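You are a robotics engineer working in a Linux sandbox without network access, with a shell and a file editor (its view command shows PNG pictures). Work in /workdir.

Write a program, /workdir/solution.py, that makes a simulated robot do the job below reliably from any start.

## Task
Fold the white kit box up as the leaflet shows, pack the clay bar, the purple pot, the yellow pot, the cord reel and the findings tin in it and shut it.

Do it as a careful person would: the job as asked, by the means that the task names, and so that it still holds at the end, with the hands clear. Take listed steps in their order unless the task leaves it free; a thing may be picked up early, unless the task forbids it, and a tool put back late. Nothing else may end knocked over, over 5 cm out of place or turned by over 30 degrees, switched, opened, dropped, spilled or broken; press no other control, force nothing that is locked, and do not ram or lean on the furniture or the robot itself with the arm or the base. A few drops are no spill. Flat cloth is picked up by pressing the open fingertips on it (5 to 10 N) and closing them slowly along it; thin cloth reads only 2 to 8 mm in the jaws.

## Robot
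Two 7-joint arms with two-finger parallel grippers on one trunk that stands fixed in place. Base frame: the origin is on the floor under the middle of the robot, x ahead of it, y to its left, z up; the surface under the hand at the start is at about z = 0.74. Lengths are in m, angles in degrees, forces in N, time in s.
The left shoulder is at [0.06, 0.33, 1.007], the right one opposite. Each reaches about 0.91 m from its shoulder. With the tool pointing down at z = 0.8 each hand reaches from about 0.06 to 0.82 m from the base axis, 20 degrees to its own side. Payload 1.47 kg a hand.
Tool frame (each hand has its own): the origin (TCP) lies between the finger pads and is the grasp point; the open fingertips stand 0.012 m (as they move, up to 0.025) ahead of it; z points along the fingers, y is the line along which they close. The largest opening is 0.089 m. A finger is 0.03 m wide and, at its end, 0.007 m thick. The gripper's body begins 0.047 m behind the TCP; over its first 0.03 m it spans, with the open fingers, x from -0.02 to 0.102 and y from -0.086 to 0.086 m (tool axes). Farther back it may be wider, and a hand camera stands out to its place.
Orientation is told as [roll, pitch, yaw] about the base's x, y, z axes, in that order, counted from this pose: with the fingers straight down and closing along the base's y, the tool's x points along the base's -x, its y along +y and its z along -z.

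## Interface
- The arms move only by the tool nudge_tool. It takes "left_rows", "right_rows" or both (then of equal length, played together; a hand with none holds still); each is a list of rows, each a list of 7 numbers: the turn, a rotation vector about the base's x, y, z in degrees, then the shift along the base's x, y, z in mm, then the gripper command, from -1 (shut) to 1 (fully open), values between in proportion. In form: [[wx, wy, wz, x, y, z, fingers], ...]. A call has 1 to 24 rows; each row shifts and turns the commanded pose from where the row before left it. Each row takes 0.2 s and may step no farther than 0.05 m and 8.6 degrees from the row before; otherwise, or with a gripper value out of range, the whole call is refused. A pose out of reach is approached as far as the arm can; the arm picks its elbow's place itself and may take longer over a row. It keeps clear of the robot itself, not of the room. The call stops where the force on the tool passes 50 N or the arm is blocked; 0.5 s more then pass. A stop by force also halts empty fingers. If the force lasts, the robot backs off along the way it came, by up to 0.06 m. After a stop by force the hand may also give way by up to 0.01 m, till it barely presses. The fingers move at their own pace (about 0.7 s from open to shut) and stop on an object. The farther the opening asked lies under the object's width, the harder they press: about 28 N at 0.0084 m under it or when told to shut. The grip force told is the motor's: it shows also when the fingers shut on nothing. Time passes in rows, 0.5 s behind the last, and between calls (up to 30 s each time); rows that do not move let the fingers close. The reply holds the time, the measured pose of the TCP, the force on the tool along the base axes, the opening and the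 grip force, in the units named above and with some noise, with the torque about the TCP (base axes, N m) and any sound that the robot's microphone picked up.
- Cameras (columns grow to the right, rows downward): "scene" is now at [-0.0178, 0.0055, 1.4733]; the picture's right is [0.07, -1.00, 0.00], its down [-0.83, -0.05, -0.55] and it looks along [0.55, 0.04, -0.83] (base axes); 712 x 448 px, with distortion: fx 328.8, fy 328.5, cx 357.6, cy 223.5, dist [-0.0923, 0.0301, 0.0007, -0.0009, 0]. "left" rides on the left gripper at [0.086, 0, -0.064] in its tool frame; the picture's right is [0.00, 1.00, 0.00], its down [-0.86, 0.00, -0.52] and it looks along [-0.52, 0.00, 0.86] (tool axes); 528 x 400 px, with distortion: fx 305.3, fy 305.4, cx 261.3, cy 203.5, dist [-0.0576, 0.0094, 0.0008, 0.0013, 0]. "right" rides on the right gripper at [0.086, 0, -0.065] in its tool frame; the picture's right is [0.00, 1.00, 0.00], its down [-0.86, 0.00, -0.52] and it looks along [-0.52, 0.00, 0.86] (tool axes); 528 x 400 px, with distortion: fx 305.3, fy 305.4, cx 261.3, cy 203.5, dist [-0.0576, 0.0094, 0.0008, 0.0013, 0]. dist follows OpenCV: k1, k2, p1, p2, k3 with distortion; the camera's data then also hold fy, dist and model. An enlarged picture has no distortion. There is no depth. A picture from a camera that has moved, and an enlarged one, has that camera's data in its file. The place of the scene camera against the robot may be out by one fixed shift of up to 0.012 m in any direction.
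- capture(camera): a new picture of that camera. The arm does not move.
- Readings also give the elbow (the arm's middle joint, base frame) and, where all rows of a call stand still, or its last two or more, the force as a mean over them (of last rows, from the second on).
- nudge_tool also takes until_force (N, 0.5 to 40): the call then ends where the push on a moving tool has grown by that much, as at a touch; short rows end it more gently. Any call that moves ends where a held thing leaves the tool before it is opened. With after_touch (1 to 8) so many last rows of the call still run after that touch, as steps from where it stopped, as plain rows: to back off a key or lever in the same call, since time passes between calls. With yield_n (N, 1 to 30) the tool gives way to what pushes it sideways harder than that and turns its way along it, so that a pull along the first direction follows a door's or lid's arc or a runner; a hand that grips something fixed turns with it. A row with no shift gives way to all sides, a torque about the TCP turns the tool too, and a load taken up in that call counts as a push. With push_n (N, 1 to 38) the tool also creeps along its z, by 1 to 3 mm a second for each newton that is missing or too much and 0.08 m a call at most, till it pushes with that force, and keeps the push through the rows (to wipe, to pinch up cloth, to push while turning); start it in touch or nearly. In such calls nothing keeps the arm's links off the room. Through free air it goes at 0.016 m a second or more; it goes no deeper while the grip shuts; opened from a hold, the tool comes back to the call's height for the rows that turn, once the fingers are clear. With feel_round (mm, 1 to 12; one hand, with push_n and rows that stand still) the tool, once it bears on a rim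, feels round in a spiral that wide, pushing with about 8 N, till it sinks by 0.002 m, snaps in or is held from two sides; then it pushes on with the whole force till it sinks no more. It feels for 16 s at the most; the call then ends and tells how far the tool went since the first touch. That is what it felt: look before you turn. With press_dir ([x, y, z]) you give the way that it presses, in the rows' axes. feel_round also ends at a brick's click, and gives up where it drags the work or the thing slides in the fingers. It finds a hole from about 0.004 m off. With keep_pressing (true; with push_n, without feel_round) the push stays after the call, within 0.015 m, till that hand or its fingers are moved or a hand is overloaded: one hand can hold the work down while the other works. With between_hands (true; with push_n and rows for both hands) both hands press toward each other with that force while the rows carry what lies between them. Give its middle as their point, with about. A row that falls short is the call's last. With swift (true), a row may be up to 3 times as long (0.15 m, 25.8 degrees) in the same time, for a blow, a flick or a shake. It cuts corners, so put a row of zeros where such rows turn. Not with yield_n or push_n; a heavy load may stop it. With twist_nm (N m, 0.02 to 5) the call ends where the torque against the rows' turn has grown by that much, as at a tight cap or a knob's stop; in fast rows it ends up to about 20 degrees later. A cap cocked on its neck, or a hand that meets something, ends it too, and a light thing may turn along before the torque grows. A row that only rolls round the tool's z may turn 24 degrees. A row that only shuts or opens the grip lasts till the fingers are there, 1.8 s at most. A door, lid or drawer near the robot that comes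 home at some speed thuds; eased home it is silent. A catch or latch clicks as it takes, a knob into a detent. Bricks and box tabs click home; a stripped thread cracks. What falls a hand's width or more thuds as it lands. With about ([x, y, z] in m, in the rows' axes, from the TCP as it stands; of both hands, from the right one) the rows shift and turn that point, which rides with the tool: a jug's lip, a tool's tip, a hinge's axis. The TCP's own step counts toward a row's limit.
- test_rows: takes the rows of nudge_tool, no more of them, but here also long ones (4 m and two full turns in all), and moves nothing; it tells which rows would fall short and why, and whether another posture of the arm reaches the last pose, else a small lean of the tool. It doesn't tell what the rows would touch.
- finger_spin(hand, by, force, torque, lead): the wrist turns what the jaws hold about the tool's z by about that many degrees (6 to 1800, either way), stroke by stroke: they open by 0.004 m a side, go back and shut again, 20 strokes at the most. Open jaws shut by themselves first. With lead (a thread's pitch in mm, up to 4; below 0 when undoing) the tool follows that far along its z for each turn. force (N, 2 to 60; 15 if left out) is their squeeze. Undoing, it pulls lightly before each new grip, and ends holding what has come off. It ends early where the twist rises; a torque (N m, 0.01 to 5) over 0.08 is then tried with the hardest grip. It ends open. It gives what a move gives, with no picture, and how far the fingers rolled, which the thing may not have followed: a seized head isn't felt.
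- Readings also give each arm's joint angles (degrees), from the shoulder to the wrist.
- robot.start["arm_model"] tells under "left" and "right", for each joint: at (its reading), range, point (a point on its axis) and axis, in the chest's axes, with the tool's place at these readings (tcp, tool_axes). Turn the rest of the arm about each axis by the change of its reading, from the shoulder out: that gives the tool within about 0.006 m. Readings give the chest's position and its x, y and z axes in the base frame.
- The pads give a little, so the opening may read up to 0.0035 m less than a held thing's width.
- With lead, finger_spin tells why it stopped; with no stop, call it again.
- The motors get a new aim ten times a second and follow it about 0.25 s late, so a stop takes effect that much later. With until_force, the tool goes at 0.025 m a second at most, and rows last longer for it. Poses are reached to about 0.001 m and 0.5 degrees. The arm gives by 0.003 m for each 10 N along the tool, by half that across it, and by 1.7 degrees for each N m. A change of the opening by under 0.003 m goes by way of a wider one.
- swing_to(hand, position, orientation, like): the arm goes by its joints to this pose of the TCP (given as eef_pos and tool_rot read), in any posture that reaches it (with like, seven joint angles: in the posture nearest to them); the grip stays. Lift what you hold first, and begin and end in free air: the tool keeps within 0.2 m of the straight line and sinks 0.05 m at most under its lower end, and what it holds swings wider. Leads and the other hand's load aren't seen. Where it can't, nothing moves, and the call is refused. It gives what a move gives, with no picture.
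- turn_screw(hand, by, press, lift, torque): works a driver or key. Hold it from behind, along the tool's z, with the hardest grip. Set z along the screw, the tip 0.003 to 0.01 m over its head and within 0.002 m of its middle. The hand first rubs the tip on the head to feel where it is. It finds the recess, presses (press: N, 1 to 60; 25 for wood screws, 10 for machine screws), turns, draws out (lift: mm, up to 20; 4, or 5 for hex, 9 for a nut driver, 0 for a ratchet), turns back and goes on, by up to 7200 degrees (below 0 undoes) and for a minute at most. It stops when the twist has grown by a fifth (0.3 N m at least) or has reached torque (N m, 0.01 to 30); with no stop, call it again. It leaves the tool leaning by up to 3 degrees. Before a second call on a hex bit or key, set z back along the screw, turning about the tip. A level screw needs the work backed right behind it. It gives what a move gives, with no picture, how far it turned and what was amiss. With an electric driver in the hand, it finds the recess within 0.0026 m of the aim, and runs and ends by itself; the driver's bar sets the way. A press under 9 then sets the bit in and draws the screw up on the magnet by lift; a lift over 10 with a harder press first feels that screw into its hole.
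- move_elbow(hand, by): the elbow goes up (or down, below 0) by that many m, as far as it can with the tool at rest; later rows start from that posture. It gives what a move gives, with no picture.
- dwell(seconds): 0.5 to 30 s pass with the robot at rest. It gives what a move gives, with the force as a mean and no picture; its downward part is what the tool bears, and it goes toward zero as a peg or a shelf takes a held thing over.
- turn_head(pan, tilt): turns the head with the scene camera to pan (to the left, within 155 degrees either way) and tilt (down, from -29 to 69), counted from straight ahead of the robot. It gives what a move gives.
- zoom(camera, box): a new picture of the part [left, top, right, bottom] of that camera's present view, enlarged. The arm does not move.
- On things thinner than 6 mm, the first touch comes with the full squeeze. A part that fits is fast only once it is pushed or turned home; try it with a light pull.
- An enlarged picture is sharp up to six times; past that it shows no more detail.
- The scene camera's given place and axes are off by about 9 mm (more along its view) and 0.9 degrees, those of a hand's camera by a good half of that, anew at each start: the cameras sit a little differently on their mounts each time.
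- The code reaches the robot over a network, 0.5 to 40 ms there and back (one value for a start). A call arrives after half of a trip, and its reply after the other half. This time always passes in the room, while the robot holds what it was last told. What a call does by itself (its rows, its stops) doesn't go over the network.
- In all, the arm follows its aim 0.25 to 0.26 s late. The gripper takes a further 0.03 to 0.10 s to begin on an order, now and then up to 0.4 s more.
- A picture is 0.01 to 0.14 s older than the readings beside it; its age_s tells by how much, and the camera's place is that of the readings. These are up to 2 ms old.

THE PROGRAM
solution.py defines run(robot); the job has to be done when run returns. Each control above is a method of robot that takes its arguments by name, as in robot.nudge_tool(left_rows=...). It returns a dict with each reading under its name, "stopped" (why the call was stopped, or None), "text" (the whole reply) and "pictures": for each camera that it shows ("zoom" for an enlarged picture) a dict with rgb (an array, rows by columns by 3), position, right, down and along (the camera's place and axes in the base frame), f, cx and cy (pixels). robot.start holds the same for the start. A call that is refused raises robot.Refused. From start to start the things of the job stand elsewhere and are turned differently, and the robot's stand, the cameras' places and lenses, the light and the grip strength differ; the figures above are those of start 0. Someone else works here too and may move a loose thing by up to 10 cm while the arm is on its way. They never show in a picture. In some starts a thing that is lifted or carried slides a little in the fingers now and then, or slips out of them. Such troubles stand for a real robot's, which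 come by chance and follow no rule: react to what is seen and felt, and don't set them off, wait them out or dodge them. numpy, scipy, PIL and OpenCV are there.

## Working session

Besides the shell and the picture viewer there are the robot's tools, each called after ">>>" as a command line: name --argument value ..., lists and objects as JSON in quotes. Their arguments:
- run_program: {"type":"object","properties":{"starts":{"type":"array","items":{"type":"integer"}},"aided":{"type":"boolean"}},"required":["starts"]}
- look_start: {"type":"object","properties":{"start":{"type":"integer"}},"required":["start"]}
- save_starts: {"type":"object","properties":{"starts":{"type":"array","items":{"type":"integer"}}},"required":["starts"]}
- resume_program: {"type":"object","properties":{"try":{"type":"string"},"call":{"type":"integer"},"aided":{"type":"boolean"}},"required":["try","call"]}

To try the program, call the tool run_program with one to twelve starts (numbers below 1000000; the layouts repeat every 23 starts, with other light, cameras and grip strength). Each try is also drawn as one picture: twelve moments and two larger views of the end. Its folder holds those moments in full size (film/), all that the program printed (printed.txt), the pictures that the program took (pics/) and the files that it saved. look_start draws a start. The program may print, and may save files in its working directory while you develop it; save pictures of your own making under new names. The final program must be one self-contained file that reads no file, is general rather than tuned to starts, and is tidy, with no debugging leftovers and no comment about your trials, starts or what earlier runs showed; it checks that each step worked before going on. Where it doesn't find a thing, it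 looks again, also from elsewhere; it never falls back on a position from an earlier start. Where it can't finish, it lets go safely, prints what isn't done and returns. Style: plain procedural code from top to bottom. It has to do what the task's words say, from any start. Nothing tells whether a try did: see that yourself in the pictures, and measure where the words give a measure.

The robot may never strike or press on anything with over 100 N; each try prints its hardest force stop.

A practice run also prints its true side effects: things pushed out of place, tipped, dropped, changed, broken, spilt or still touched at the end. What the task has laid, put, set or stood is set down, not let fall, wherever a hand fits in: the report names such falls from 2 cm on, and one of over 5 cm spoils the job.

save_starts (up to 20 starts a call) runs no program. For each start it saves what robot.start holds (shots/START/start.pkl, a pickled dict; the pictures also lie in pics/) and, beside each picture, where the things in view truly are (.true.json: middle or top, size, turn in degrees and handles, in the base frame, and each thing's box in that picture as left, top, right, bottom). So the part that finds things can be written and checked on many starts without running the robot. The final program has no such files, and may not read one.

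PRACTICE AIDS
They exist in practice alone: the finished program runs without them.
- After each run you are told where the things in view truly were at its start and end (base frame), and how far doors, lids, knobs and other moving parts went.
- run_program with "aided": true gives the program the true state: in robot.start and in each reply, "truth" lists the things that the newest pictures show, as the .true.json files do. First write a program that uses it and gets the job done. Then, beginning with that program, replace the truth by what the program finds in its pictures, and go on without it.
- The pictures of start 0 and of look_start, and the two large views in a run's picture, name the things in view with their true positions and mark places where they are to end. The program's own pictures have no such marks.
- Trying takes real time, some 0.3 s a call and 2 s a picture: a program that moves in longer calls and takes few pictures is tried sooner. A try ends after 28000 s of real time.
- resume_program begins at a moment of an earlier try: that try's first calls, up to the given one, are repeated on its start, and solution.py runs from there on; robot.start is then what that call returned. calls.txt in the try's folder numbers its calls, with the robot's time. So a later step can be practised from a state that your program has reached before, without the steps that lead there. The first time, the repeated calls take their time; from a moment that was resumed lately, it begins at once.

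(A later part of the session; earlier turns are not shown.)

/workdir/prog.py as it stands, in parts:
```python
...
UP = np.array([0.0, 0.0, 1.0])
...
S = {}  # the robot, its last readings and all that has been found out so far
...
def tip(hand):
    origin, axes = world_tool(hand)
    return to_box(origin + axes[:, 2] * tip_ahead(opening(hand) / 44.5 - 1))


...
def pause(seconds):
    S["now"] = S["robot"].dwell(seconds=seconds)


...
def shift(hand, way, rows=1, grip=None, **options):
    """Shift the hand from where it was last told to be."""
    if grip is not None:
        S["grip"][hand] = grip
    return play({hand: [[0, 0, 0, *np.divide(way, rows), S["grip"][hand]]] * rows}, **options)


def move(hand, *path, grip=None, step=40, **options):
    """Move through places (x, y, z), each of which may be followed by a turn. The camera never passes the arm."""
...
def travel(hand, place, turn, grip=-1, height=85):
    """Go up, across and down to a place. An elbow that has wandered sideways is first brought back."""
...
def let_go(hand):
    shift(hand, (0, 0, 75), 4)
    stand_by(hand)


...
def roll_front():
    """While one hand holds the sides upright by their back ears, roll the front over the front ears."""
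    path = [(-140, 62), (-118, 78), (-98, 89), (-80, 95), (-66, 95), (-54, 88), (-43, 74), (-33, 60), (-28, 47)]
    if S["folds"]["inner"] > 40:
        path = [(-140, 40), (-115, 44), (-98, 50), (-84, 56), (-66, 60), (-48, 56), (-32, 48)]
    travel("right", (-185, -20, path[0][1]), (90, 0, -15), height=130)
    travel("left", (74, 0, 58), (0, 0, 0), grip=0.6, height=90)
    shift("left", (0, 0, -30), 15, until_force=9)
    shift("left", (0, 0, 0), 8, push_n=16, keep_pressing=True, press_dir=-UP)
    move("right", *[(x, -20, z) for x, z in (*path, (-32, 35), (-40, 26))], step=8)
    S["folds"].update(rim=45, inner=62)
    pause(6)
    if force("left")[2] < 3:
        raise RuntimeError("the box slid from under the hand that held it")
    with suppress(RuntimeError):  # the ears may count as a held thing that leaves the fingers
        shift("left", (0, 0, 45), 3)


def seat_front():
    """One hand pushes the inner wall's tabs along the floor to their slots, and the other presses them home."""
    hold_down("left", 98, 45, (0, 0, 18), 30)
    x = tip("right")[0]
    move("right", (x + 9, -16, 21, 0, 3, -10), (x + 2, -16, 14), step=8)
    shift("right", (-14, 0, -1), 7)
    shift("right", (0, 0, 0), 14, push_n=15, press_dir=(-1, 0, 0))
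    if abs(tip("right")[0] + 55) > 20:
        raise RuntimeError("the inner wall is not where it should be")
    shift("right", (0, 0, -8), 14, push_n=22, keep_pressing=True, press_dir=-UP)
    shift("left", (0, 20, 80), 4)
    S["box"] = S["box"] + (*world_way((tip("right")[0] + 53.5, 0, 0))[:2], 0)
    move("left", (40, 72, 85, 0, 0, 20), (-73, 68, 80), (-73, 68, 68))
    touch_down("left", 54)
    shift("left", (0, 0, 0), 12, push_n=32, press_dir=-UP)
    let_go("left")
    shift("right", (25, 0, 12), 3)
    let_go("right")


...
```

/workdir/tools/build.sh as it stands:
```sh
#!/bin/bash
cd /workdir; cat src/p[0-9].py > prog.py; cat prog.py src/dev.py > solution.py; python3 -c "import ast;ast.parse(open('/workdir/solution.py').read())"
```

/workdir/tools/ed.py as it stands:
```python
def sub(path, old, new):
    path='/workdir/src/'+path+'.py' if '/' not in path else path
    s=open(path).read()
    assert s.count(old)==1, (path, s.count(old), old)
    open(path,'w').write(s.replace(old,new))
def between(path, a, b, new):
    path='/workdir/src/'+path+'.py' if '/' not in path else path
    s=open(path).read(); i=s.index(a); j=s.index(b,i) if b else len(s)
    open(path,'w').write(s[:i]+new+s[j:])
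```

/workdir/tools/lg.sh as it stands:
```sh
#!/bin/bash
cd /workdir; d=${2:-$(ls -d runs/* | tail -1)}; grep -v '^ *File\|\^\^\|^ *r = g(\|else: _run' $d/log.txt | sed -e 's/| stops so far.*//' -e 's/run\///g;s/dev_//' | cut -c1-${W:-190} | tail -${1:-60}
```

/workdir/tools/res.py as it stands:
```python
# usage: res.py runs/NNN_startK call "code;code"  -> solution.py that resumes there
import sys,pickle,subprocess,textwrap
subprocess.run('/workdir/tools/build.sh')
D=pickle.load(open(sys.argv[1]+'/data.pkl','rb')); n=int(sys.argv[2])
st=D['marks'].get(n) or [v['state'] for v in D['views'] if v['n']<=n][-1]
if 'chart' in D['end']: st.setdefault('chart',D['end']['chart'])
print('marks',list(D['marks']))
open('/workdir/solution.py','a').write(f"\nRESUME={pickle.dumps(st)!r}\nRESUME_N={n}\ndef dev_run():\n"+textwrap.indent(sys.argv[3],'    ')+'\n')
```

>>> resume_program --try "065_start1" --call 169 --aided true

```text
start 1: the program ran to its end; ended at 405 s after 28 calls; force stops 0; side effects: none; picture: runs/067_start1/film.png
truly, at the start (base frame, m): white kit box middle [0.452, 0.022, 0.741], turned -93.0 degrees; clay bar middle [0.616, -0.189, 0.751], turned 156.0 degrees; white kit box inside top [0.453, 0.022, 0.743], turned -93.0 degrees; purple pot middle [0.814, -0.069, 0.752], turned 102.0 degrees; yellow pot middle [0.819, -0.151, 0.752], turned -52.0 degrees; cord reel middle [0.519, -0.214, 0.752], turned 44.0 degrees; findings tin middle [0.431, -0.196, 0.75], turned 174.0 degrees; white kit box left side middle [0.457, 0.136, 0.741], turned to 0.0 degrees (shut 90.0, open 0.0); white kit box left front ear middle [0.355, 0.141, 0.741], turned to -0.0 degrees (shut 90.0, open 0.0); white kit box left back ear middle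 [0.558, 0.13, 0.741], turned to 0.0 degrees (shut 90.0, open 0.0); white kit box front wall middle [0.35, 0.027, 0.741], turned to -0.0 degrees (shut 90.0, open 0.0); white kit box back wall middle [0.553, 0.017, 0.741], turned to -0.0 degrees (shut 90.0, open 0.0); white kit box wall top middle [0.323, 0.029, 0.741], turned to -0.0 degrees (shut 90.0, open 0.0); white kit box inner wall middle [0.295, 0.03, 0.741], turned to 0.0 degrees (shut 90.0, open 0.0); white kit box right side middle [0.446, -0.091, 0.741], turned to 0.0 degrees (shut 90.0, open 0.0); leaflet middle [0.61, -0.359, 0.873], turned -180.0 degrees
truly, at the end (base frame, m): white kit box middle [0.476, 0.024, 0.741], turned -88.0 degrees; clay bar middle [0.616, -0.189, 0.751], turned 156.0 degrees; white kit box inside top [0.478, 0.024, 0.743], turned -88.0 degrees; purple pot middle [0.814, -0.069, 0.752], turned 102.0 degrees; yellow pot middle [0.819, -0.151, 0.752], turned -52.0 degrees; cord reel middle [0.519, -0.214, 0.752], turned 44.0 degrees; findings tin middle [0.431, -0.196, 0.75], turned 174.0 degrees; white kit box left side middle [0.474, 0.114, 0.766], turned to 89.0 degrees (shut 90.0, open 0.0); white kit box right side middle [0.479, -0.065, 0.766], turned to 89.0 degrees (shut 90.0, open 0.0); white kit box left front ear middle [0.401, 0.083, 0.767], turned to 89.6 degrees (shut 90.0, open 0.0); leaflet middle [0.61, -0.359, 0.873], turned -180.0 degrees; white kit box right front ear middle [0.404, -0.038, 0.767], turned to 89.6 degrees (shut 90.0, open 0.0); white kit box left back ear middle [0.551, 0.089, 0.766], turned to 82.2 degrees (shut 90.0, open 0.0); white kit box right back ear middle [0.555, -0.036, 0.766], turned to 82.2 degrees (shut 90.0, open 0.0); white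 kit box wall top middle [0.403, 0.022, 0.791], turned to 83.3 degrees (shut 90.0, open 0.0); white kit box inner wall middle [0.406, 0.023, 0.767], turned to 95.8 degrees (shut 90.0, open 0.0)
truly, parts that move: white kit box left side turns from 90 (shut) to 0 (open) degrees: 0 at the start, 0 to 92 on the way, 89 at the end; white kit box left front ear turns from 90 (shut) to 0 (open) degrees: -0 at the start, -0 to 90 on the way, 89.6 at the end; white kit box left back ear turns from 90 (shut) to 0 (open) degrees: 0 at the start, 0 to 88.3 on the way, 82.2 at the end; white kit box front wall turns from 90 (shut) to 0 (open) degrees: -0 at the start, -0 to 90.5 on the way, 89.4 at the end; white kit box back wall turns from 90 (shut) to 0 (open) degrees: -0 at the start, -0 to 3.6 on the way, 0 at the end; white kit box wall top turns from 90 (shut) to 0 (open) degrees: -0 at the start, -0 to 84.4 on the way, 83.3 at the end; white kit box inner wall turns from 90 (shut) to 0 (open) degrees: 0 at the start, 0 to 110.7 on the way, 95.8 at the end; white kit box right side turns from 90 (shut) to 0 (open) degrees: 0 at the start, 0 to 92 on the way, 89 at the end
```

```bash
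cd /workdir; tools/lg.sh 40
```

```text
170 [340] roll_front/travel/move: R[-184.7 -17.8 62.8] f[0.6 0.1 -0.5] IW7 WT16 FW40 RF88 LF87 LS73 RS75 LB88 RB87 off[1 0 0 0] 
171 [342] roll_front/travel/move: L[74.9 0.5 58.3] f[0.3 0.1 0.3] w71 
172 [346] lock_front/roll_front/shift: L[76.5 0.1 33.6] f[1.2 0.4 4.8] w74 RB84 RS90 LS90 
173 [348] lock_front/roll_front/shift: L[77. -1.3 20.1] f[1.1 -1. 7.6] w75 LB86 
174 [353] lock_front/roll_front/move: (l[0 -1 15]) R[-55.1 -20.7 88.2] f[-3.2 1.9 1.2] BW2 IW12 RB81 WT29 LB84 FW90 RF90 LF90 off[1 1 0 2] 
175 [357] lock_front/roll_front/move: (l[-1 0 16]) R[-35.7 -20.6 29.3] f[2.8 0.6 3.2] BW0 IW67 WT69 off[1 1 0 0] 
176 [363] lock_front/roll_front/pause: L[79.8 -2.8 11.2] f[0.7 -0.5 14.8] w76 R[-36.8 -20.5 28.4] f[1. 1.2 3.6] 
177 [365] lock_front/roll_front/shift: L[74.8 1.2 45.1] f[0.2 -0.2 1.6] w70 FW87 LB82 off[-5 2 1 0] 
178 [366] hold_down/travel/move: L[73.1 0.9 82.6] f[-0. -0.6 0. ] w70 RS87 
179 [368] hold_down/travel/move: L[100. 45. 15.2] f[0.5 -0.4 -0.5] off[-7 1 1 0] 
180 [371] hold_down/touch_down/shift: L[100.3 45.1 4.5] f[-1. -1. -0.1] IW65 STOP touch
181 [373] seat_front/hold_down/shift: L[101.7 44.2 3.2] f[-12.2 7.4 29.6] 
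182 [376] lock_front/seat_front/move: (l[-12 7 30]) R[-37.3 -16.3 13.6] f[4.7 0.5 0.6] IW80 off[-8 2 1 0] 
183 [378] lock_front/seat_front/shift: (l[-11 6 29]) R[-51.2 -16.3 12. ] f[4.5 -0.7 0.3] IW99 FW89 BW3 off[-8 2 1 3] 
184 [381] lock_front/seat_front/shift: (l[-12 7 29]) R[-59.8 -16. 13.4] f[15.3 3.9 0.7] IW109 
185 [385] lock_front/seat_front/shift: (l[-10 6 29]) R[-62. -15.8 3.5] f[-0.5 -6.5 24. ] BW0 off[-8 2 0 0] 
186 [386] lock_front/seat_front/shift: L[98.4 66. 65.7] f[0.1 -0. 0. ] (r[-1 -7 22]) LS88 
187 [388] lock_front/seat_front/move: L[-72.2 68.8 68.1] f[-0.3 -0.4 -0.4] (r[-1 -6 23]) IW111 off[0 3 0 0] 
188 [391] seat_front/touch_down/shift: L[-72.2 67.8 56. ] f[0.5 -0.3 1.5] (r[-1 -6 23]) STOP touch
189 [394] lock_front/seat_front/shift: L[-70.7 67.9 52.9] f[-11.6 6.4 32.7] (r[2 -6 21]) IW96 WT84 | heard: click, click
190 [396] seat_front/let_go/shift: L[-74.2 67.7 113.6] f[-0.9 0.4 -1. ] (r[1 -6 22]) 
191 [398] stand_by/travel/move: L[-5.2 215.6 168.7] f[0. 0.4 0.6] (r[0 -6 21]) 
192 [400] lock_front/seat_front/shift: R[-33.6 -16. 4.6] f[-2.1 0.1 3.2] off[13 4 1 0] 
193 [401] seat_front/let_go/shift: R[-33.7 -16. 79.7] f[0.1 0.9 0.8] 
194 [402] stand_by/travel/move: R[-32. -15.5 108.1] f[-0.6 0.2 -1. ] 
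195 [403] let_go/stand_by/travel: R[-31.7 -15.1 109. ] f[-0.7 1.6 0.7] 
196 [405] stand_by/travel/move: R[5. -215. 170.] f[-0.6 -0.4 -0.3] 
 fit_box 0.77 err[-1. 0.5 -0.2]
END real 117 elbow -320.0
FINAL LS89 RS89 LF90 RB82 LB82 RF90 IW96 WT83 FW89 BW0 LID0
```

```bash
cd /workdir && cat > /tmp/e1.py <<'EOF'
exec(open('/workdir/tools/ed.py').read())
sub('p5','''    shift("left", (0, 0, 0), 12, push_n=32, press_dir=-UP)
    let_go("left")
    shift("right", (25, 0, 12), 3)
    let_go("right")
''','''    shift("left", (0, 0, 0), 12, push_n=32, keep_pressing=True, press_dir=-UP)
    shift("right", (18, 0, 16), 3)
    let_go("right")
    let_go("left")
''')
sub('p5','travel("left", (74, 0, 58)','travel("left", (71, 0, 58)')
sub('p5','[(-140, 40), (-115, 44), (-98, 50), (-84, 56), (-66, 60), (-48, 56), (-32, 48)]','[(-140, 66), (-100, 66), (-80, 64), (-62, 62), (-46, 57), (-32, 48)]')
EOF
python3 /tmp/e1.py; python3 tools/res.py runs/066_start1 182 "S['folds'].update(front=41,rim=45,inner=62)
S['box']=true_box() if true_box() is not None else S['box']
look()
once(lock_front)"
```

```text
marks [169]
```

>>> resume_program --try "066_start1" --call 182 --aided true

```text
start 1: the program ran to its end; ended at 414 s after 14 calls; force stops 1, the hardest at 52 N; side effects: kit box inner is still touched; kit box back is still touched; picture: runs/068_start1/film.png
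truly, at the start (base frame, m): white kit box middle [0.452, 0.022, 0.741], turned -93.0 degrees; clay bar middle [0.616, -0.189, 0.751], turned 156.0 degrees; white kit box inside top [0.453, 0.022, 0.743], turned -93.0 degrees; purple pot middle [0.814, -0.069, 0.752], turned 102.0 degrees; yellow pot middle [0.819, -0.151, 0.752], turned -52.0 degrees; cord reel middle [0.519, -0.214, 0.752], turned 44.0 degrees; findings tin middle [0.431, -0.196, 0.75], turned 174.0 degrees; white kit box left side middle [0.457, 0.136, 0.741], turned to 0.0 degrees (shut 90.0, open 0.0); white kit box left front ear middle [0.355, 0.141, 0.741], turned to -0.0 degrees (shut 90.0, open 0.0); white kit box left back ear middle [0.558, 0.13, 0.741], turned to 0.0 degrees (shut 90.0, open 0.0); white kit box front wall middle [0.35, 0.027, 0.741], turned to -0.0 degrees (shut 90.0, open 0.0); white kit box back wall middle [0.553, 0.017, 0.741], turned to -0.0 degrees (shut 90.0, open 0.0); white kit box wall top middle [0.323, 0.029, 0.741], turned to -0.0 degrees (shut 90.0, open 0.0); white kit box inner wall middle [0.295, 0.03, 0.741], turned to 0.0 degrees (shut 90.0, open 0.0); white kit box right side middle [0.446, -0.091, 0.741], turned to 0.0 degrees (shut 90.0, open 0.0); leaflet middle [0.61, -0.359, 0.873], turned -180.0 degrees
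truly, at the end (base frame, m): white kit box middle [0.464, 0.029, 0.741], turned -86.0 degrees; clay bar middle [0.616, -0.189, 0.751], turned 156.0 degrees; white kit box inside top [0.466, 0.029, 0.743], turned -86.0 degrees; purple pot middle [0.814, -0.069, 0.752], turned 102.0 degrees; yellow pot middle [0.819, -0.151, 0.752], turned -52.0 degrees; cord reel middle [0.519, -0.214, 0.752], turned 44.0 degrees; findings tin middle [0.431, -0.196, 0.75], turned 174.0 degrees; white kit box left back ear middle [0.537, 0.095, 0.765], turned to 81.4 degrees (shut 90.0, open 0.0); white kit box back wall middle [0.565, 0.036, 0.741], turned to 0.0 degrees (shut 90.0, open 0.0); white kit box inner wall middle [0.417, 0.026, 0.789], turned to 55.5 degrees (shut 90.0, open 0.0); white kit box right side middle [0.47, -0.061, 0.766], turned to 87.0 degrees (shut 90.0, open 0.0); white kit box right front ear middle [0.405, -0.038, 0.767], turned to 110.1 degrees (shut 90.0, open 0.0); white kit box wall top middle [0.392, 0.024, 0.793], turned to 47.3 degrees (shut 90.0, open 0.0); white kit box front wall middle [0.388, 0.024, 0.766], turned to 91.3 degrees (shut 90.0, open 0.0); white kit box right back ear middle [0.552, -0.03, 0.767], turned to 68.3 degrees (shut 90.0, open 0.0); white kit box lid middle [0.661, 0.042, 0.742], turned to 0.0 degrees (shut 90.0, open 0.0)
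truly, parts that move: white kit box left side turns from 90 (shut) to 0 (open) degrees: 0 at the start, 0 to 92 on the way, 90.1 at the end; white kit box left front ear turns from 90 (shut) to 0 (open) degrees: -0 at the start, -0 to 134.3 on the way, 130.6 at the end; white kit box left back ear turns from 90 (shut) to 0 (open) degrees: 0 at the start, 0 to 88.6 on the way, 81.4 at the end; white kit box front wall turns from 90 (shut) to 0 (open) degrees: -0 at the start, -0 to 91.9 on the way, 91.3 at the end; white kit box back wall turns from 90 (shut) to 0 (open) degrees: -0 at the start, -0 to 5 on the way, 0 at the end; white kit box wall top turns from 90 (shut) to 0 (open) degrees: -0 at the start, -0 to 70.9 on the way, 47.3 at the end; white kit box inner wall turns from 90 (shut) to 0 (open) degrees: 0 at the start, 0 to 70 on the way, 55.5 at the end; white kit box right side turns from 90 (shut) to 0 (open) degrees: 0 at the start, 0 to 92 on the way, 87 at the end
```

```bash
cd /workdir; tools/lg.sh 40
```

```text
 fit_box 0.95 err[-0.6 0.8 0.4]
184 [379] roll_front/travel/move: R[-186.1 -18.8 64.2] f[0.6 0.3 -0.4] WT40 IW39 FW51 RF87 LF86 LS73 RS75 LB87 RB85 
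185 [381] roll_front/travel/move: L[70.2 2.2 56.6] f[0.4 0.1 0.3] w71 
186 [385] lock_front/roll_front/shift: L[71.9 0.1 30.8] f[1.2 -0.4 3.4] w73 RB80 LS92 RS77 off[0 1 1 0] 
187 [387] lock_front/roll_front/shift: L[70.5 -0. 5.3] f[-2. 0.9 8.4] w72 RB71 LB78 RS75 LS87 off[-1 8 1 0] 
188 [392] lock_front/roll_front/move: (l[-4 1 15]) R[-39.7 -18.4 58.8] f[-3.8 1.9 7. ] IW43 WT50 RB68 RF122 FW91 RS83 LF99 
189 [394] lock_front/roll_front/move: (l[-5 2 16]) R[-29.2 -17.4 54.1] f[-7.5 -6.5 42.8] IW45 RB66 RF125 RS87 LF133 
190 [401] lock_front/roll_front/pause: L[72.2 -1.3 5. ] f[-4.2 0.7 16.3] w73 R[-29.4 -17.1 51.4] f[-5.4 -4.3 37.1] IW49 WT52 RB64 RS90 
191 [402] lock_front/roll_front/shift: L[69.3 0.3 8.3] f[-0.7 0.3 0.8] w71 (r[-1 -1 4]) RB68 RF116 RS87 LF130 STOP stopped in row 3 (left hand): the held thing left the tool; the commanded p
192 [403] hold_down/travel/move: L[70.2 0. 82.8] f[-0.6 0.3 -0.9] w71 (r[-2 -2 5]) 
193 [405] hold_down/travel/move: L[98.3 44.2 17.7] f[-0.7 -1. -0.8] LB81 LS90 
194 [408] hold_down/touch_down/shift: L[97. 45.2 4.6] f[0.6 -0.3 0.4] STOP touch
195 [410] seat_front/hold_down/shift: L[98.8 44.4 3.4] f[-11. 6.6 30.2] RF112 FW88 off[1 8 2 0] 
196 [414] lock_front/seat_front/move: (l[-2 2 4]) R[-8.5 -22.6 44.7] f[-1.7 -0.5 3.2] IW56 WT47 FW91 off[-1 9 2 0] STOP stopped in row 14 (right hand): the force on the tool passed its limit
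TROUBLE stopped in row 14 (right hand): the force on the tool passed its limit at 52 N (the readings are from after the stop); the commanded pose is now the measured one
END real 80 elbow -310.8
FINAL LS90 RS87 LB81 LF131 RB68 RF110 IW56 WT47 FW91 BW0 LID0
```

```bash
cd /workdir && python3 tools/res.py runs/065_start1 169 "S['folds']['front']=41
for g,x,y in ((1,76,0),(1,76,4),(1,71,-4),(1,81,4),(0.8,76,3),(0.8,71,-3)):
    log('TEST',g,x,y)
    travel('left', (x, y, 66), (0, 0, 0), grip=g, height=75)
    shift('left', (0, 0, -30), 15, until_force=9)
    shift('left', (0, 0, 0), 8, push_n=14, keep_pressing=True, press_dir=-UP)
    pause(4)
    log(true_folds())
    once(shift,'left', (0, 0, 50), 3)
stand_by('left')"
```

```text
marks [0, 5, 38, 49, 68, 83, 102, 126, 148, 169, 299]
```

>>> resume_program --try "065_start1" --call 169 --aided true

```text
start 1: the program ran to its end; ended at 419 s after 32 calls; force stops 0; side effects: none; picture: runs/069_start1/film.png
truly, at the start (base frame, m): white kit box middle [0.452, 0.022, 0.741], turned -93.0 degrees; clay bar middle [0.616, -0.189, 0.751], turned 156.0 degrees; white kit box inside top [0.453, 0.022, 0.743], turned -93.0 degrees; purple pot middle [0.814, -0.069, 0.752], turned 102.0 degrees; yellow pot middle [0.819, -0.151, 0.752], turned -52.0 degrees; cord reel middle [0.519, -0.214, 0.752], turned 44.0 degrees; findings tin middle [0.431, -0.196, 0.75], turned 174.0 degrees; white kit box left side middle [0.457, 0.136, 0.741], turned to 0.0 degrees (shut 90.0, open 0.0); white kit box left front ear middle [0.355, 0.141, 0.741], turned to -0.0 degrees (shut 90.0, open 0.0); white kit box left back ear middle [0.558, 0.13, 0.741], turned to 0.0 degrees (shut 90.0, open 0.0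); white kit box front wall middle [0.35, 0.027, 0.741], turned to -0.0 degrees (shut 90.0, open 0.0); white kit box back wall middle [0.553, 0.017, 0.741], turned to -0.0 degrees (shut 90.0, open 0.0); white kit box wall top middle [0.323, 0.029, 0.741], turned to -0.0 degrees (shut 90.0, open 0.0); white kit box inner wall middle [0.295, 0.03, 0.741], turned to 0.0 degrees (shut 90.0, open 0.0); white kit box right side middle [0.446, -0.091, 0.741], turned to 0.0 degrees (shut 90.0, open 0.0); leaflet middle [0.61, -0.359, 0.873], turned -180.0 degrees
truly, at the end (base frame, m): white kit box middle [0.47, 0.031, 0.741], turned -88.0 degrees; clay bar middle [0.616, -0.189, 0.751], turned 156.0 degrees; white kit box inside top [0.472, 0.031, 0.743], turned -88.0 degrees; purple pot middle [0.814, -0.069, 0.752], turned 102.0 degrees; yellow pot middle [0.819, -0.151, 0.752], turned -52.0 degrees; cord reel middle [0.519, -0.214, 0.752], turned 44.0 degrees; findings tin middle [0.431, -0.196, 0.75], turned 174.0 degrees; white kit box left side middle [0.468, 0.128, 0.765], turned to 71.5 degrees (shut 90.0, open 0.0); white kit box right side middle [0.473, -0.069, 0.764], turned to 63.4 degrees (shut 90.0, open 0.0); white kit box left front ear middle [0.394, 0.098, 0.774], turned to 86.8 degrees (shut 90.0, open 0.0); white kit box left back ear middle [0.547, 0.104, 0.773], turned to 78.5 degrees (shut 90.0, open 0.0); white kit box right back ear middle [0.556, -0.044, 0.775], turned to 67.9 degrees (shut 90.0, open 0.0); leaflet middle [0.61, -0.359, 0.873], turned -180.0 degrees; white kit box right front ear middle [0.398, -0.045, 0.777], turned to 88.1 degrees (shut 90.0, open 0.0); white kit box inner wall middle [0.341, 0.027, 0.8], turned to 6.9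 degrees (shut 90.0, open 0.0); white kit box wall top middle [0.354, 0.028, 0.776], turned to 16.3 degrees (shut 90.0, open 0.0)
truly, parts that move: white kit box left side turns from 90 (shut) to 0 (open) degrees: 0 at the start, 0 to 92 on the way, 71.5 at the end; white kit box left front ear turns from 90 (shut) to 0 (open) degrees: -0 at the start, -0 to 88.4 on the way, 86.8 at the end; white kit box left back ear turns from 90 (shut) to 0 (open) degrees: 0 at the start, 0 to 88.4 on the way, 78.5 at the end; white kit box front wall turns from 90 (shut) to 0 (open) degrees: -0 at the start, -0 to 40.2 on the way, 39.8 at the end; white kit box back wall turns from 90 (shut) to 0 (open) degrees: -0 at the start, -0.3 to 1.5 on the way, 0.3 at the end; white kit box wall top turns from 90 (shut) to 0 (open) degrees: -0 at the start, -0 to 16.4 on the way, 16.3 at the end; white kit box inner wall turns from 90 (shut) to 0 (open) degrees: 0 at the start, 0 to 7 on the way, 6.9 at the end; white kit box right side turns from 90 (shut) to 0 (open) degrees: 0 at the start, 0 to 92 on the way, 63.4 at the end
```

```bash
cd /workdir; tools/lg.sh 60 | grep -v "^{"
```

```text
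TEST 1 76 0
170 [338] travel/move: L[77.6 -0.6 67.7] f[1. 0.3 1. ] w89 RB87 LB88 RS75 LS73 RF88 LF87 off[1 0 0 0] 
171 [342] shift: L[78.7 0.6 40.4] f[0.9 0.1 4.2] w90 RS89 LS87 
172 [344] shift: L[81. -1.7 35. ] f[0.2 -0. 12.9] w91 RB83 LB85 RS92 LS92 
173 [348] pause: L[81. -1.7 35. ] f[-0.2 0. 13.4] w91 
174 [350] once/shift: L[76.9 1.4 74.8] f[0.3 -0.3 0.5] w89 LB88 RB87 LS73 RS75 
TEST 1 76 4
175 [351] travel/move: L[77. 3.8 65.8] f[-0.3 0.6 0.3] w89 
176 [355] shift: L[77.3 2.9 39. ] f[-0.4 -0.2 3.9] w91 LS89 RS89 
177 [357] shift: L[80.6 2.3 35.1] f[0.4 0.3 14.3] w91 LB83 RB82 LS92 RS92 
178 [361] pause: L[80.6 2.3 35.1] f[0.5 0.2 13.7] w91 
179 [362] once/shift: L[75.7 3.8 75.9] f[-0.6 -0.4 -0.5] w89 LB88 RB86 LS73 RS75 
TEST 1 71 -4
180 [365] travel/move: L[70.5 -2.8 65. ] f[-0.4 -0.2 0.6] w89 FW40 
181 [368] shift: L[72.9 -4.5 37.8] f[-0.3 0.2 4.5] w91 RS91 LS89 
182 [370] shift: L[75.6 -6.4 35.4] f[0.1 0.9 12.1] w90 RB81 LB84 LS92 
183 [375] pause: L[76.1 -6.6 35.3] f[-0.9 1.1 14.2] w90 
184 [376] once/shift: L[70.8 -2.6 74.4] f[0.8 0.1 0.1] w89 RB84 LB87 RS75 LS73 
TEST 1 81 4
185 [378] travel/move: L[82.2 2.9 65.5] f[-0.4 0.7 0.1] w89 
186 [381] shift: L[82.8 3.5 39.3] f[0.6 0.8 3.3] w91 LS88 RS90 
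187 [383] shift: L[85.2 1.5 35.5] f[-0.6 -0.6 13.7] w91 LB85 RB82 LS92 RS92 
188 [388] pause: L[85.3 1.5 35.4] f[-0.8 0. 13.4] w91 
189 [389] once/shift: L[81.7 4.2 74.8] f[-0.2 -0.3 -0.2] w89 LS73 RS75 
TEST 0.8 76 3
190 [390] travel/move: L[75.9 3.7 67.1] f[0.4 0.7 -0.4] w80 
191 [394] shift: L[77.9 1.8 39.5] f[0.3 0.9 4.7] w82 LS89 RS88 
192 [396] shift: L[79.5 0.1 30.7] f[-0.1 0.3 9.1] w83 RB79 LB81 RS92 LS92 
193 [400] pause: L[79.4 2.9 12.7] f[1. 2.4 7.2] w82 RB72 RS81 
194 [402] once/shift: L[75.8 1.4 56.9] f[0.2 -1. -0.7] w80 LS73 RS63 
TEST 0.8 71 -3
195 [404] travel/move: L[70.9 -2.6 67.2] f[0.4 -0.3 -0.5] w80 
196 [407] shift: L[71.3 -2. 36.2] f[-0.2 0.4 0.6] w80 off[-1 4 0 0] 
197 [409] shift: L[71.8 -4. 4.5] f[-4.2 1.7 13.6] w82 RB68 off[0 8 0 0] 
198 [414] pause: L[72.2 -4. 4.6] f[-4.1 0.4 13.3] w82 
199 [415] once/shift: L[71.5 -2.5 10.2] f[0.5 -0.3 0.7] w80 LB78 STOP stopped in row 3 (left hand): the held thing left the tool; the commanded pose is now the measured one
TROUBLE stopped in row 3 (left hand): the held thing left the tool; the commanded pose is now the measured one
200 [416] stand_by/travel/move: L[71.6 -0.7 108.8] f[-0. -0.2 -0.5] w80 
201 [419] stand_by/travel/move: L[-6. 214.7 170. ] f[1.1 -0.5 -0.3] IW7 WT16 
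END real 132 elbow -316.5
FINAL LS72 RS63 LF87 RB68 LB78 RF88 IW7 WT16 BW0 LID-0 RW0 LW0 FW40
```

```bash
cd /workdir && cat > /tmp/e1.py <<'EOF'
exec(open('/workdir/tools/ed.py').read())
between('p5','''    travel("left", (71, 0, 58)''','''def seat_front''','''    travel("left", (73, 0, 64), (0, 0, 0), grip=1, height=90)
    shift("left", (0, 0, -28), 10, until_force=6)
    shift("left", (0, 0, 0), 8, push_n=15, keep_pressing=True, press_dir=-UP)
    if tip("left")[2] < 26:
        raise RuntimeError("the fingers missed the back ears")
    move("right", *[(x, -20, z) for x, z in (*path, (-32, 35), (-40, 26))], step=8)
    S["folds"].update(rim=45, inner=62)
    pause(6)
    if tip("left")[2] < 26 or tip("right")[2] > 40:
        raise RuntimeError("the front did not roll over the ears")
    shift("left", (0, 0, 50), 3)


''')
EOF
python3 /tmp/e1.py; python3 tools/res.py runs/066_start1 182 "S['folds'].update(front=41,rim=45,inner=62)
S['box']=true_box() if true_box() is not None else S['box']
look()
once(lock_front)"
```

```text
marks [169]
```

>>> resume_program --try "066_start1" --call 182 --aided true

```text
start 1: the program ran to its end; ended at 401 s after 8 calls; force stops 0; side effects: kit box inner is still touched; kit box right back ear is still touched; kit box left back ear is still touched; picture: runs/070_start1/film.png
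truly, at the start (base frame, m): white kit box middle [0.452, 0.022, 0.741], turned -93.0 degrees; clay bar middle [0.616, -0.189, 0.751], turned 156.0 degrees; white kit box inside top [0.453, 0.022, 0.743], turned -93.0 degrees; purple pot middle [0.814, -0.069, 0.752], turned 102.0 degrees; yellow pot middle [0.819, -0.151, 0.752], turned -52.0 degrees; cord reel middle [0.519, -0.214, 0.752], turned 44.0 degrees; findings tin middle [0.431, -0.196, 0.75], turned 174.0 degrees; white kit box left side middle [0.457, 0.136, 0.741], turned to 0.0 degrees (shut 90.0, open 0.0); white kit box left front ear middle [0.355, 0.141, 0.741], turned to -0.0 degrees (shut 90.0, open 0.0); white kit box left back ear middle [0.558, 0.13, 0.741], turned to 0.0 degrees (shut 90.0, open 0.0); white kit box front wall middle [0.35, 0.027, 0.741], turned to -0.0 degrees (shut 90.0, open 0.0); white kit box back wall middle [0.553, 0.017, 0.741], turned to -0.0 degrees (shut 90.0, open 0.0); white kit box wall top middle [0.323, 0.029, 0.741], turned to -0.0 degrees (shut 90.0, open 0.0); white kit box inner wall middle [0.295, 0.03, 0.741], turned to 0.0 degrees (shut 90.0, open 0.0); white kit box right side middle [0.446, -0.091, 0.741], turned to 0.0 degrees (shut 90.0, open 0.0); leaflet middle [0.61, -0.359, 0.873], turned -180.0 degrees
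truly, at the end (base frame, m): white kit box middle [0.463, 0.021, 0.741], turned -88.0 degrees; clay bar middle [0.616, -0.189, 0.751], turned 156.0 degrees; white kit box inside top [0.465, 0.021, 0.743], turned -88.0 degrees; purple pot middle [0.814, -0.069, 0.752], turned 102.0 degrees; yellow pot middle [0.819, -0.151, 0.752], turned -52.0 degrees; cord reel middle [0.519, -0.214, 0.752], turned 44.0 degrees; findings tin middle [0.431, -0.196, 0.75], turned 174.0 degrees; white kit box inner wall middle [0.405, 0.018, 0.778], turned to 78.5 degrees (shut 90.0, open 0.0); white kit box back wall middle [0.565, 0.025, 0.741], turned to 0.1 degrees (shut 90.0, open 0.0); white kit box wall top middle [0.385, 0.017, 0.792], turned to 59.2 degrees (shut 90.0, open 0.0); white kit box front wall middle [0.384, 0.017, 0.766], turned to 84.2 degrees (shut 90.0, open 0.0); white kit box right front ear middle [0.392, -0.041, 0.765], turned to 89.5 degrees (shut 90.0, open 0.0); white kit box left back ear middle [0.539, 0.085, 0.765], turned to 79.5 degrees (shut 90.0, open 0.0); white kit box right back ear middle [0.547, -0.038, 0.765], turned to 73.4 degrees (shut 90.0, open 0.0); white kit box right side middle [0.467, -0.068, 0.766], turned to 91.9 degrees (shut 90.0, open 0.0); white kit box left front ear middle [0.388, 0.076, 0.765], turned to 89.5 degrees (shut 90.0, open 0.0)
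truly, parts that move: white kit box left side turns from 90 (shut) to 0 (open) degrees: 0 at the start, 0 to 92 on the way, 92 at the end; white kit box left front ear turns from 90 (shut) to 0 (open) degrees: -0 at the start, -0 to 89.5 on the way, 89.5 at the end; white kit box left back ear turns from 90 (shut) to 0 (open) degrees: 0 at the start, 0 to 86.6 on the way, 79.5 at the end; white kit box front wall turns from 90 (shut) to 0 (open) degrees: -0 at the start, -0 to 84.2 on the way, 84.2 at the end; white kit box back wall turns from 90 (shut) to 0 (open) degrees: -0 at the start, -0 to 0.1 on the way, 0.1 at the end; white kit box wall top turns from 90 (shut) to 0 (open) degrees: -0 at the start, -0 to 59.2 on the way, 59.2 at the end; white kit box inner wall turns from 90 (shut) to 0 (open) degrees: 0 at the start, 0 to 78.5 on the way, 78.5 at the end; white kit box right side turns from 90 (shut) to 0 (open) degrees: 0 at the start, 0 to 92 on the way, 91.9 at the end
```

```bash
cd /workdir; tools/lg.sh 40
```

```text
 fit_box 0.95 err[-0.6 0.8 0.4]
184 [379] roll_front/travel/move: R[-186. -19.4 64.4] f[0.7 0.4 -0.4] WT40 IW39 FW51 RF87 LF86 LS73 RS75 LB87 RB85 
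185 [382] roll_front/travel/move: L[73.2 2.4 63. ] f[0.3 0.1 0.4] w89 
186 [384] lock_front/roll_front/shift: L[73.4 1.2 38.2] f[-1. -0.1 4.5] w91 LS89 RS90 
187 [386] lock_front/roll_front/shift: L[76.1 -0.7 33.5] f[0.2 0.4 13.7] w91 RB81 LB82 RS92 LS92 
188 [392] lock_front/roll_front/move: (l[-1 0 14]) R[-39.5 -19.7 55.3] f[0.2 -0.7 2.5] IW54 WT58 RF89 FW73 LF89 
189 [394] lock_front/roll_front/move: (l[0 -1 14]) R[-35.4 -19.4 29.6] f[2.4 0.1 3.5] IW78 FW84 
190 [401] lock_front/roll_front/pause: L[76.6 0.3 24. ] f[-0.6 1.1 13.5] w90 R[-36. -19.9 28.2] f[2.6 1.1 1.2] LB80 RB73 
TROUBLE the front did not roll over the ears
END real 42 elbow -310.8
FINAL LS92 RS92 LB80 LF90 RB73 RF90 IW78 WT59 FW84 BW0 LID-0
```

```bash
cd /workdir && cat > /tmp/e1.py <<'EOF'
exec(open('/workdir/tools/ed.py').read())
sub('p5','''    shift("left", (0, 0, 0), 8, push_n=15, keep''','''    shift("left", (-5, 0, 0), 8, push_n=14, keep''')
sub('p5','travel("left", (73, 0, 64)','travel("left", (75, 0, 64)')
sub('p5','''    pause(6)
    if tip("left")[2] < 26 or tip("right")[2] > 40:''','''    pause(2)
    if tip("left")[2] < 12 or tip("right")[2] > 40:''')
EOF
python3 /tmp/e1.py; python3 tools/res.py runs/066_start1 182 "S['folds'].update(front=41,rim=45,inner=62)
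S['box']=true_box() if true_box() is not None else S['box']
look()
once(lock_front)"
```

```text
marks [169]
```

>>> resume_program --try "066_start1" --call 182 --aided true

```text
start 1: the program ran to its end; ended at 438 s after 29 calls; force stops 0; side effects: none; picture: runs/071_start1/film.png
truly, at the start (base frame, m): white kit box middle [0.452, 0.022, 0.741], turned -93.0 degrees; clay bar middle [0.616, -0.189, 0.751], turned 156.0 degrees; white kit box inside top [0.453, 0.022, 0.743], turned -93.0 degrees; purple pot middle [0.814, -0.069, 0.752], turned 102.0 degrees; yellow pot middle [0.819, -0.151, 0.752], turned -52.0 degrees; cord reel middle [0.519, -0.214, 0.752], turned 44.0 degrees; findings tin middle [0.431, -0.196, 0.75], turned 174.0 degrees; white kit box left side middle [0.457, 0.136, 0.741], turned to 0.0 degrees (shut 90.0, open 0.0); white kit box left front ear middle [0.355, 0.141, 0.741], turned to -0.0 degrees (shut 90.0, open 0.0); white kit box left back ear middle [0.558, 0.13, 0.741], turned to 0.0 degrees (shut 90.0, open 0.0); white kit box front wall middle [0.35, 0.027, 0.741], turned to -0.0 degrees (shut 90.0, open 0.0); white kit box back wall middle [0.553, 0.017, 0.741], turned to -0.0 degrees (shut 90.0, open 0.0); white kit box wall top middle [0.323, 0.029, 0.741], turned to -0.0 degrees (shut 90.0, open 0.0); white kit box inner wall middle [0.295, 0.03, 0.741], turned to 0.0 degrees (shut 90.0, open 0.0); white kit box right side middle [0.446, -0.091, 0.741], turned to 0.0 degrees (shut 90.0, open 0.0); leaflet middle [0.61, -0.359, 0.873], turned -180.0 degrees
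truly, at the end (base frame, m): white kit box middle [0.459, 0.019, 0.742], turned -89.0 degrees; clay bar middle [0.616, -0.189, 0.751], turned 156.0 degrees; white kit box inside top [0.461, 0.019, 0.743], turned -89.0 degrees; purple pot middle [0.814, -0.069, 0.752], turned 102.0 degrees; yellow pot middle [0.819, -0.151, 0.752], turned -52.0 degrees; cord reel middle [0.519, -0.214, 0.752], turned 44.0 degrees; findings tin middle [0.431, -0.196, 0.75], turned 174.0 degrees; white kit box left side middle [0.457, 0.108, 0.766], turned to 89.2 degrees (shut 90.0, open 0.0); white kit box right side middle [0.462, -0.071, 0.766], turned to 89.2 degrees (shut 90.0, open 0.0); leaflet middle [0.61, -0.359, 0.873], turned -180.0 degrees; white kit box right back ear middle [0.536, -0.041, 0.766], turned to 86.7 degrees (shut 90.0, open 0.0); white kit box left front ear middle [0.385, 0.077, 0.766], turned to 89.6 degrees (shut 90.0, open 0.0); white kit box left back ear middle [0.532, 0.082, 0.766], turned to 88.3 degrees (shut 90.0, open 0.0); white kit box right front ear middle [0.387, -0.043, 0.766], turned to 89.6 degrees (shut 90.0, open 0.0); white kit box wall top middle [0.386, 0.017, 0.791], turned to 89.3 degrees (shut 90.0, open 0.0); white kit box inner wall middle [0.39, 0.017, 0.766], turned to 89.9 degrees (shut 90.0, open 0.0)
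truly, parts that move: white kit box left side turns from 90 (shut) to 0 (open) degrees: 0 at the start, 0 to 92 on the way, 89.2 at the end; white kit box left front ear turns from 90 (shut) to 0 (open) degrees: -0 at the start, -0 to 90.2 on the way, 89.6 at the end; white kit box left back ear turns from 90 (shut) to 0 (open) degrees: 0 at the start, 0 to 88.4 on the way, 88.3 at the end; white kit box front wall turns from 90 (shut) to 0 (open) degrees: -0 at the start, -0 to 90.6 on the way, 89.4 at the end; white kit box back wall turns from 90 (shut) to 0 (open) degrees: -0 at the start, -0 to 2.5 on the way, 0 at the end; white kit box wall top turns from 90 (shut) to 0 (open) degrees: -0 at the start, -0 to 89.3 on the way, 89.3 at the end; white kit box inner wall turns from 90 (shut) to 0 (open) degrees: 0 at the start, 0 to 112.2 on the way, 89.9 at the end; white kit box right side turns from 90 (shut) to 0 (open) degrees: 0 at the start, 0 to 92 on the way, 89.2 at the end
```

```bash
cd /workdir; tools/lg.sh 40
```

```text
 fit_box 0.95 err[-0.6 0.8 0.4]
184 [379] roll_front/travel/move: R[-185.5 -19.7 64.2] f[0.7 0.3 -0.2] WT40 IW39 FW51 RF87 LF86 LS73 RS75 LB87 RB85 
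185 [382] roll_front/travel/move: L[74.5 1.4 63.2] f[0.3 0.1 0.3] w89 
186 [384] lock_front/roll_front/shift: L[75.3 0.6 38.7] f[0.7 -0. 4.2] w91 LS89 RS90 
187 [386] lock_front/roll_front/shift: L[73.1 -0.9 34.3] f[1.3 -0.6 11.9] w91 RB87 LS92 RS92 
188 [392] lock_front/roll_front/move: (l[0 0 13]) R[-39.6 -19.9 55.2] f[-0.5 0.4 1.5] IW53 WT58 RF89 FW75 LF89 
189 [394] lock_front/roll_front/move: (l[0 1 14]) R[-35.7 -19.8 29. ] f[3.1 -1.1 2.9] IW79 FW84 
190 [397] lock_front/roll_front/pause: L[72.6 -1.4 32.6] f[0.2 0.2 14.1] w91 R[-36.1 -20. 28.2] f[3.8 0.1 1.4] 
191 [398] lock_front/roll_front/shift: L[68.1 1.3 73.9] f[-0.4 0.6 0.7] w89 WT61 RS89 off[-2 0 1 0] 
192 [399] hold_down/travel/move: L[68.9 1.7 84.3] f[-0.9 0.6 0.9] w89 
193 [401] hold_down/travel/move: L[99. 43.8 16.5] f[-0.3 -0.4 -0.1] IW75 LS88 off[-4 -1 1 0] 
194 [404] hold_down/touch_down/shift: L[98.7 44.5 4.6] f[-0.5 0.9 1.4] STOP touch
195 [406] seat_front/hold_down/shift: L[99.5 43.6 3.4] f[-11.4 7. 29.4] WT63 
196 [409] lock_front/seat_front/move: (l[-11 6 30]) R[-36.8 -15.7 13.8] f[2.2 -0.3 1.1] IW86 WT66 FW88 
197 [411] lock_front/seat_front/shift: (l[-10 7 29]) R[-52.2 -16.1 12.2] f[3.1 1.5 -0.7] IW106 FW89 BW2 off[-4 0 0 2] 
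198 [414] lock_front/seat_front/shift: (l[-11 5 30]) R[-59. -16.1 12.5] f[15.2 4.9 -0.5] IW112 off[-6 -1 0 3] 
199 [418] lock_front/seat_front/shift: (l[-10 3 29]) R[-59.9 -15.8 3.6] f[0.6 -3.9 23.1] BW0 off[-6 -1 -1 0] 
200 [419] lock_front/seat_front/shift: L[97.4 67.5 65.8] f[-0.8 -0.2 0.2] (r[1 -4 21]) 
201 [421] lock_front/seat_front/move: L[-72.1 66.1 68.9] f[0.6 0.7 -0.5] (r[0 -4 22]) off[0 -1 -1 0] 
202 [424] seat_front/touch_down/shift: L[-73.6 65.9 56.1] f[-0.3 -0.2 0.6] (r[1 -4 22]) STOP touch
203 [427] lock_front/seat_front/shift: L[-72.1 65.8 52.9] f[-11.1 5.8 32.2] (r[2 -4 20]) IW96 WT84 | heard: click, click
204 [428] lock_front/seat_front/shift: (l[-9 7 32]) R[-41.7 -17.1 8.3] f[-0.6 0.2 -0.7] IW92 WT87 
205 [429] seat_front/let_go/shift: (l[-9 6 31]) R[-42.6 -17.1 82.7] f[-0. -0.1 0.8] 
206 [430] stand_by/travel/move: (l[-9 6 32]) R[-41.6 -17.2 110.4] f[0.3 -0.1 0.2] 
207 [432] let_go/stand_by/travel: (l[-10 5 31]) R[-42.5 -17. 110.4] f[-0.1 0.1 -1. ] 
208 [434] stand_by/travel/move: (l[-9 5 31]) R[9.8 -219.7 168.6] f[-0.3 -0.6 0. ] WT89 IW90 
209 [436] seat_front/let_go/shift: L[-74.5 66.2 112.5] f[-0.5 0.5 0.5] 
210 [438] stand_by/travel/move: L[2.2 213.4 171. ] f[-0. -0.5 0.3] 
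 fit_box 0.90 err[-0.3 -0.1 0.6]
END real 131 elbow -318.79999999999995
FINAL LS89 RS89 LB88 LF90 RB87 RF90 IW90 WT89 FW89 BW0 LID0
```

```bash
cd /workdir && tail -2 runs/071_start1/calls.txt | cut -c1-100; python3 tools/res.py runs/071_start1 211 "look()
from_step('bring the lid into reach')"
```

```text
210 437.8 s nudge_tool
211 437.8 s zoom
marks []
```

>>> resume_program --try "071_start1" --call 211 --aided true

```text
start 1: the program ran to its end; ended at 1048 s after 277 calls; force stops 3, the hardest at 63 N; side effects: kit box lid is still touched; picture: runs/072_start1/film.png
truly, at the start (base frame, m): white kit box middle [0.452, 0.022, 0.741], turned -93.0 degrees; clay bar middle [0.616, -0.189, 0.751], turned 156.0 degrees; white kit box inside top [0.453, 0.022, 0.743], turned -93.0 degrees; purple pot middle [0.814, -0.069, 0.752], turned 102.0 degrees; yellow pot middle [0.819, -0.151, 0.752], turned -52.0 degrees; cord reel middle [0.519, -0.214, 0.752], turned 44.0 degrees; findings tin middle [0.431, -0.196, 0.75], turned 174.0 degrees; white kit box left side middle [0.457, 0.136, 0.741], turned to 0.0 degrees (shut 90.0, open 0.0); white kit box left front ear middle [0.355, 0.141, 0.741], turned to -0.0 degrees (shut 90.0, open 0.0); white kit box left back ear middle [0.558, 0.13, 0.741], turned to 0.0 degrees (shut 90.0, open 0.0); white kit box front wall middle [0.35, 0.027, 0.741], turned to -0.0 degrees (shut 90.0, open 0.0); white kit box back wall middle [0.553, 0.017, 0.741], turned to -0.0 degrees (shut 90.0, open 0.0); white kit box wall top middle [0.323, 0.029, 0.741], turned to -0.0 degrees (shut 90.0, open 0.0); white kit box inner wall middle [0.295, 0.03, 0.741], turned to 0.0 degrees (shut 90.0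, open 0.0); white kit box right side middle [0.446, -0.091, 0.741], turned to 0.0 degrees (shut 90.0, open 0.0); leaflet middle [0.61, -0.359, 0.873], turned -180.0 degrees
truly, at the end (base frame, m): white kit box middle [0.407, 0.013, 0.741], turned -83.0 degrees; clay bar middle [0.452, 0.021, 0.754], turned 106.0 degrees; white kit box inside top [0.408, 0.014, 0.743], turned -83.0 degrees; purple pot middle [0.409, 0.052, 0.755], turned 97.0 degrees; yellow pot middle [0.422, -0.021, 0.755], turned -54.0 degrees; cord reel middle [0.367, 0.045, 0.755], turned -30.0 degrees; findings tin middle [0.374, -0.027, 0.753], turned 137.0 degrees; white kit box lid flap middle [0.423, 0.016, 0.909], turned to 75.0 degrees (shut 90.0, open 0.0); white kit box lid middle [0.474, 0.022, 0.849], turned to 54.1 degrees (shut 90.0, open 0.0); white kit box left lid wing middle [0.445, 0.103, 0.844], turned to 91.9 degrees (shut 90.0, open 0.0); white kit box right lid wing middle [0.467, -0.064, 0.844], turned to 89.3 degrees (shut 90.0, open 0.0); white kit box back wall middle [0.494, 0.025, 0.763], turned to 62.2 degrees (shut 90.0, open 0.0); white kit box left back ear middle [0.472, 0.084, 0.766], turned to 88.4 degrees (shut 90.0, open 0.0); white kit box right back ear middle [0.488, -0.038, 0.766], turned to 88.1 degrees (shut 90.0, open 0.0); white kit box left side middle [0.395, 0.102, 0.766], turned to 89.1 degrees (shut 90.0, open 0.0); white kit box wall top middle [0.334, 0.004, 0.791], turned to 85.6 degrees (shut 90.0, open 0.0)
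truly, parts that move: white kit box left side turns from 90 (shut) to 0 (open) degrees: 0 at the start, 0 to 92 on the way, 89.1 at the end; white kit box left front ear turns from 90 (shut) to 0 (open) degrees: -0 at the start, -0 to 90.2 on the way, 89.6 at the end; white kit box left back ear turns from 90 (shut) to 0 (open) degrees: 0 at the start, 0 to 89.4 on the way, 88.4 at the end; white kit box front wall turns from 90 (shut) to 0 (open) degrees: -0 at the start, -0 to 90.6 on the way, 89.4 at the end; white kit box back wall turns from 90 (shut) to 0 (open) degrees: -0 at the start, -0.1 to 89.3 on the way, 62.2 at the end; white kit box wall top turns from 90 (shut) to 0 (open) degrees: -0 at the start, -0 to 89.3 on the way, 85.6 at the end; white kit box inner wall turns from 90 (shut) to 0 (open) degrees: 0 at the start, 0 to 112.2 on the way, 93.6 at the end; white kit box right side turns from 90 (shut) to 0 (open) degrees: 0 at the start, 0 to 92 on the way, 89 at the end
Trouble in shut_lid: the lid stands at 34 degrees
Trouble in shut_lid: the lid stands at 34 degrees
Trouble in shut_lid: stopped in row 18 (right hand): the force on the tool passed its limit at 54 N (the readings are from after the stop); the commanded pose is now the measured one
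Trouble in shut_lid: stopped in row 20 (left hand): the force on the tool passed its limit at 63 N (the readings are from after the stop) (hand on the other arm); the commanded pose is now the measured one
Trouble in shut_lid: stopped in row 6 (right hand): the force on the tool passed its limit at 59 N (the readings are from after the stop) (hand on the other arm); the commanded pose is now the measured one
```

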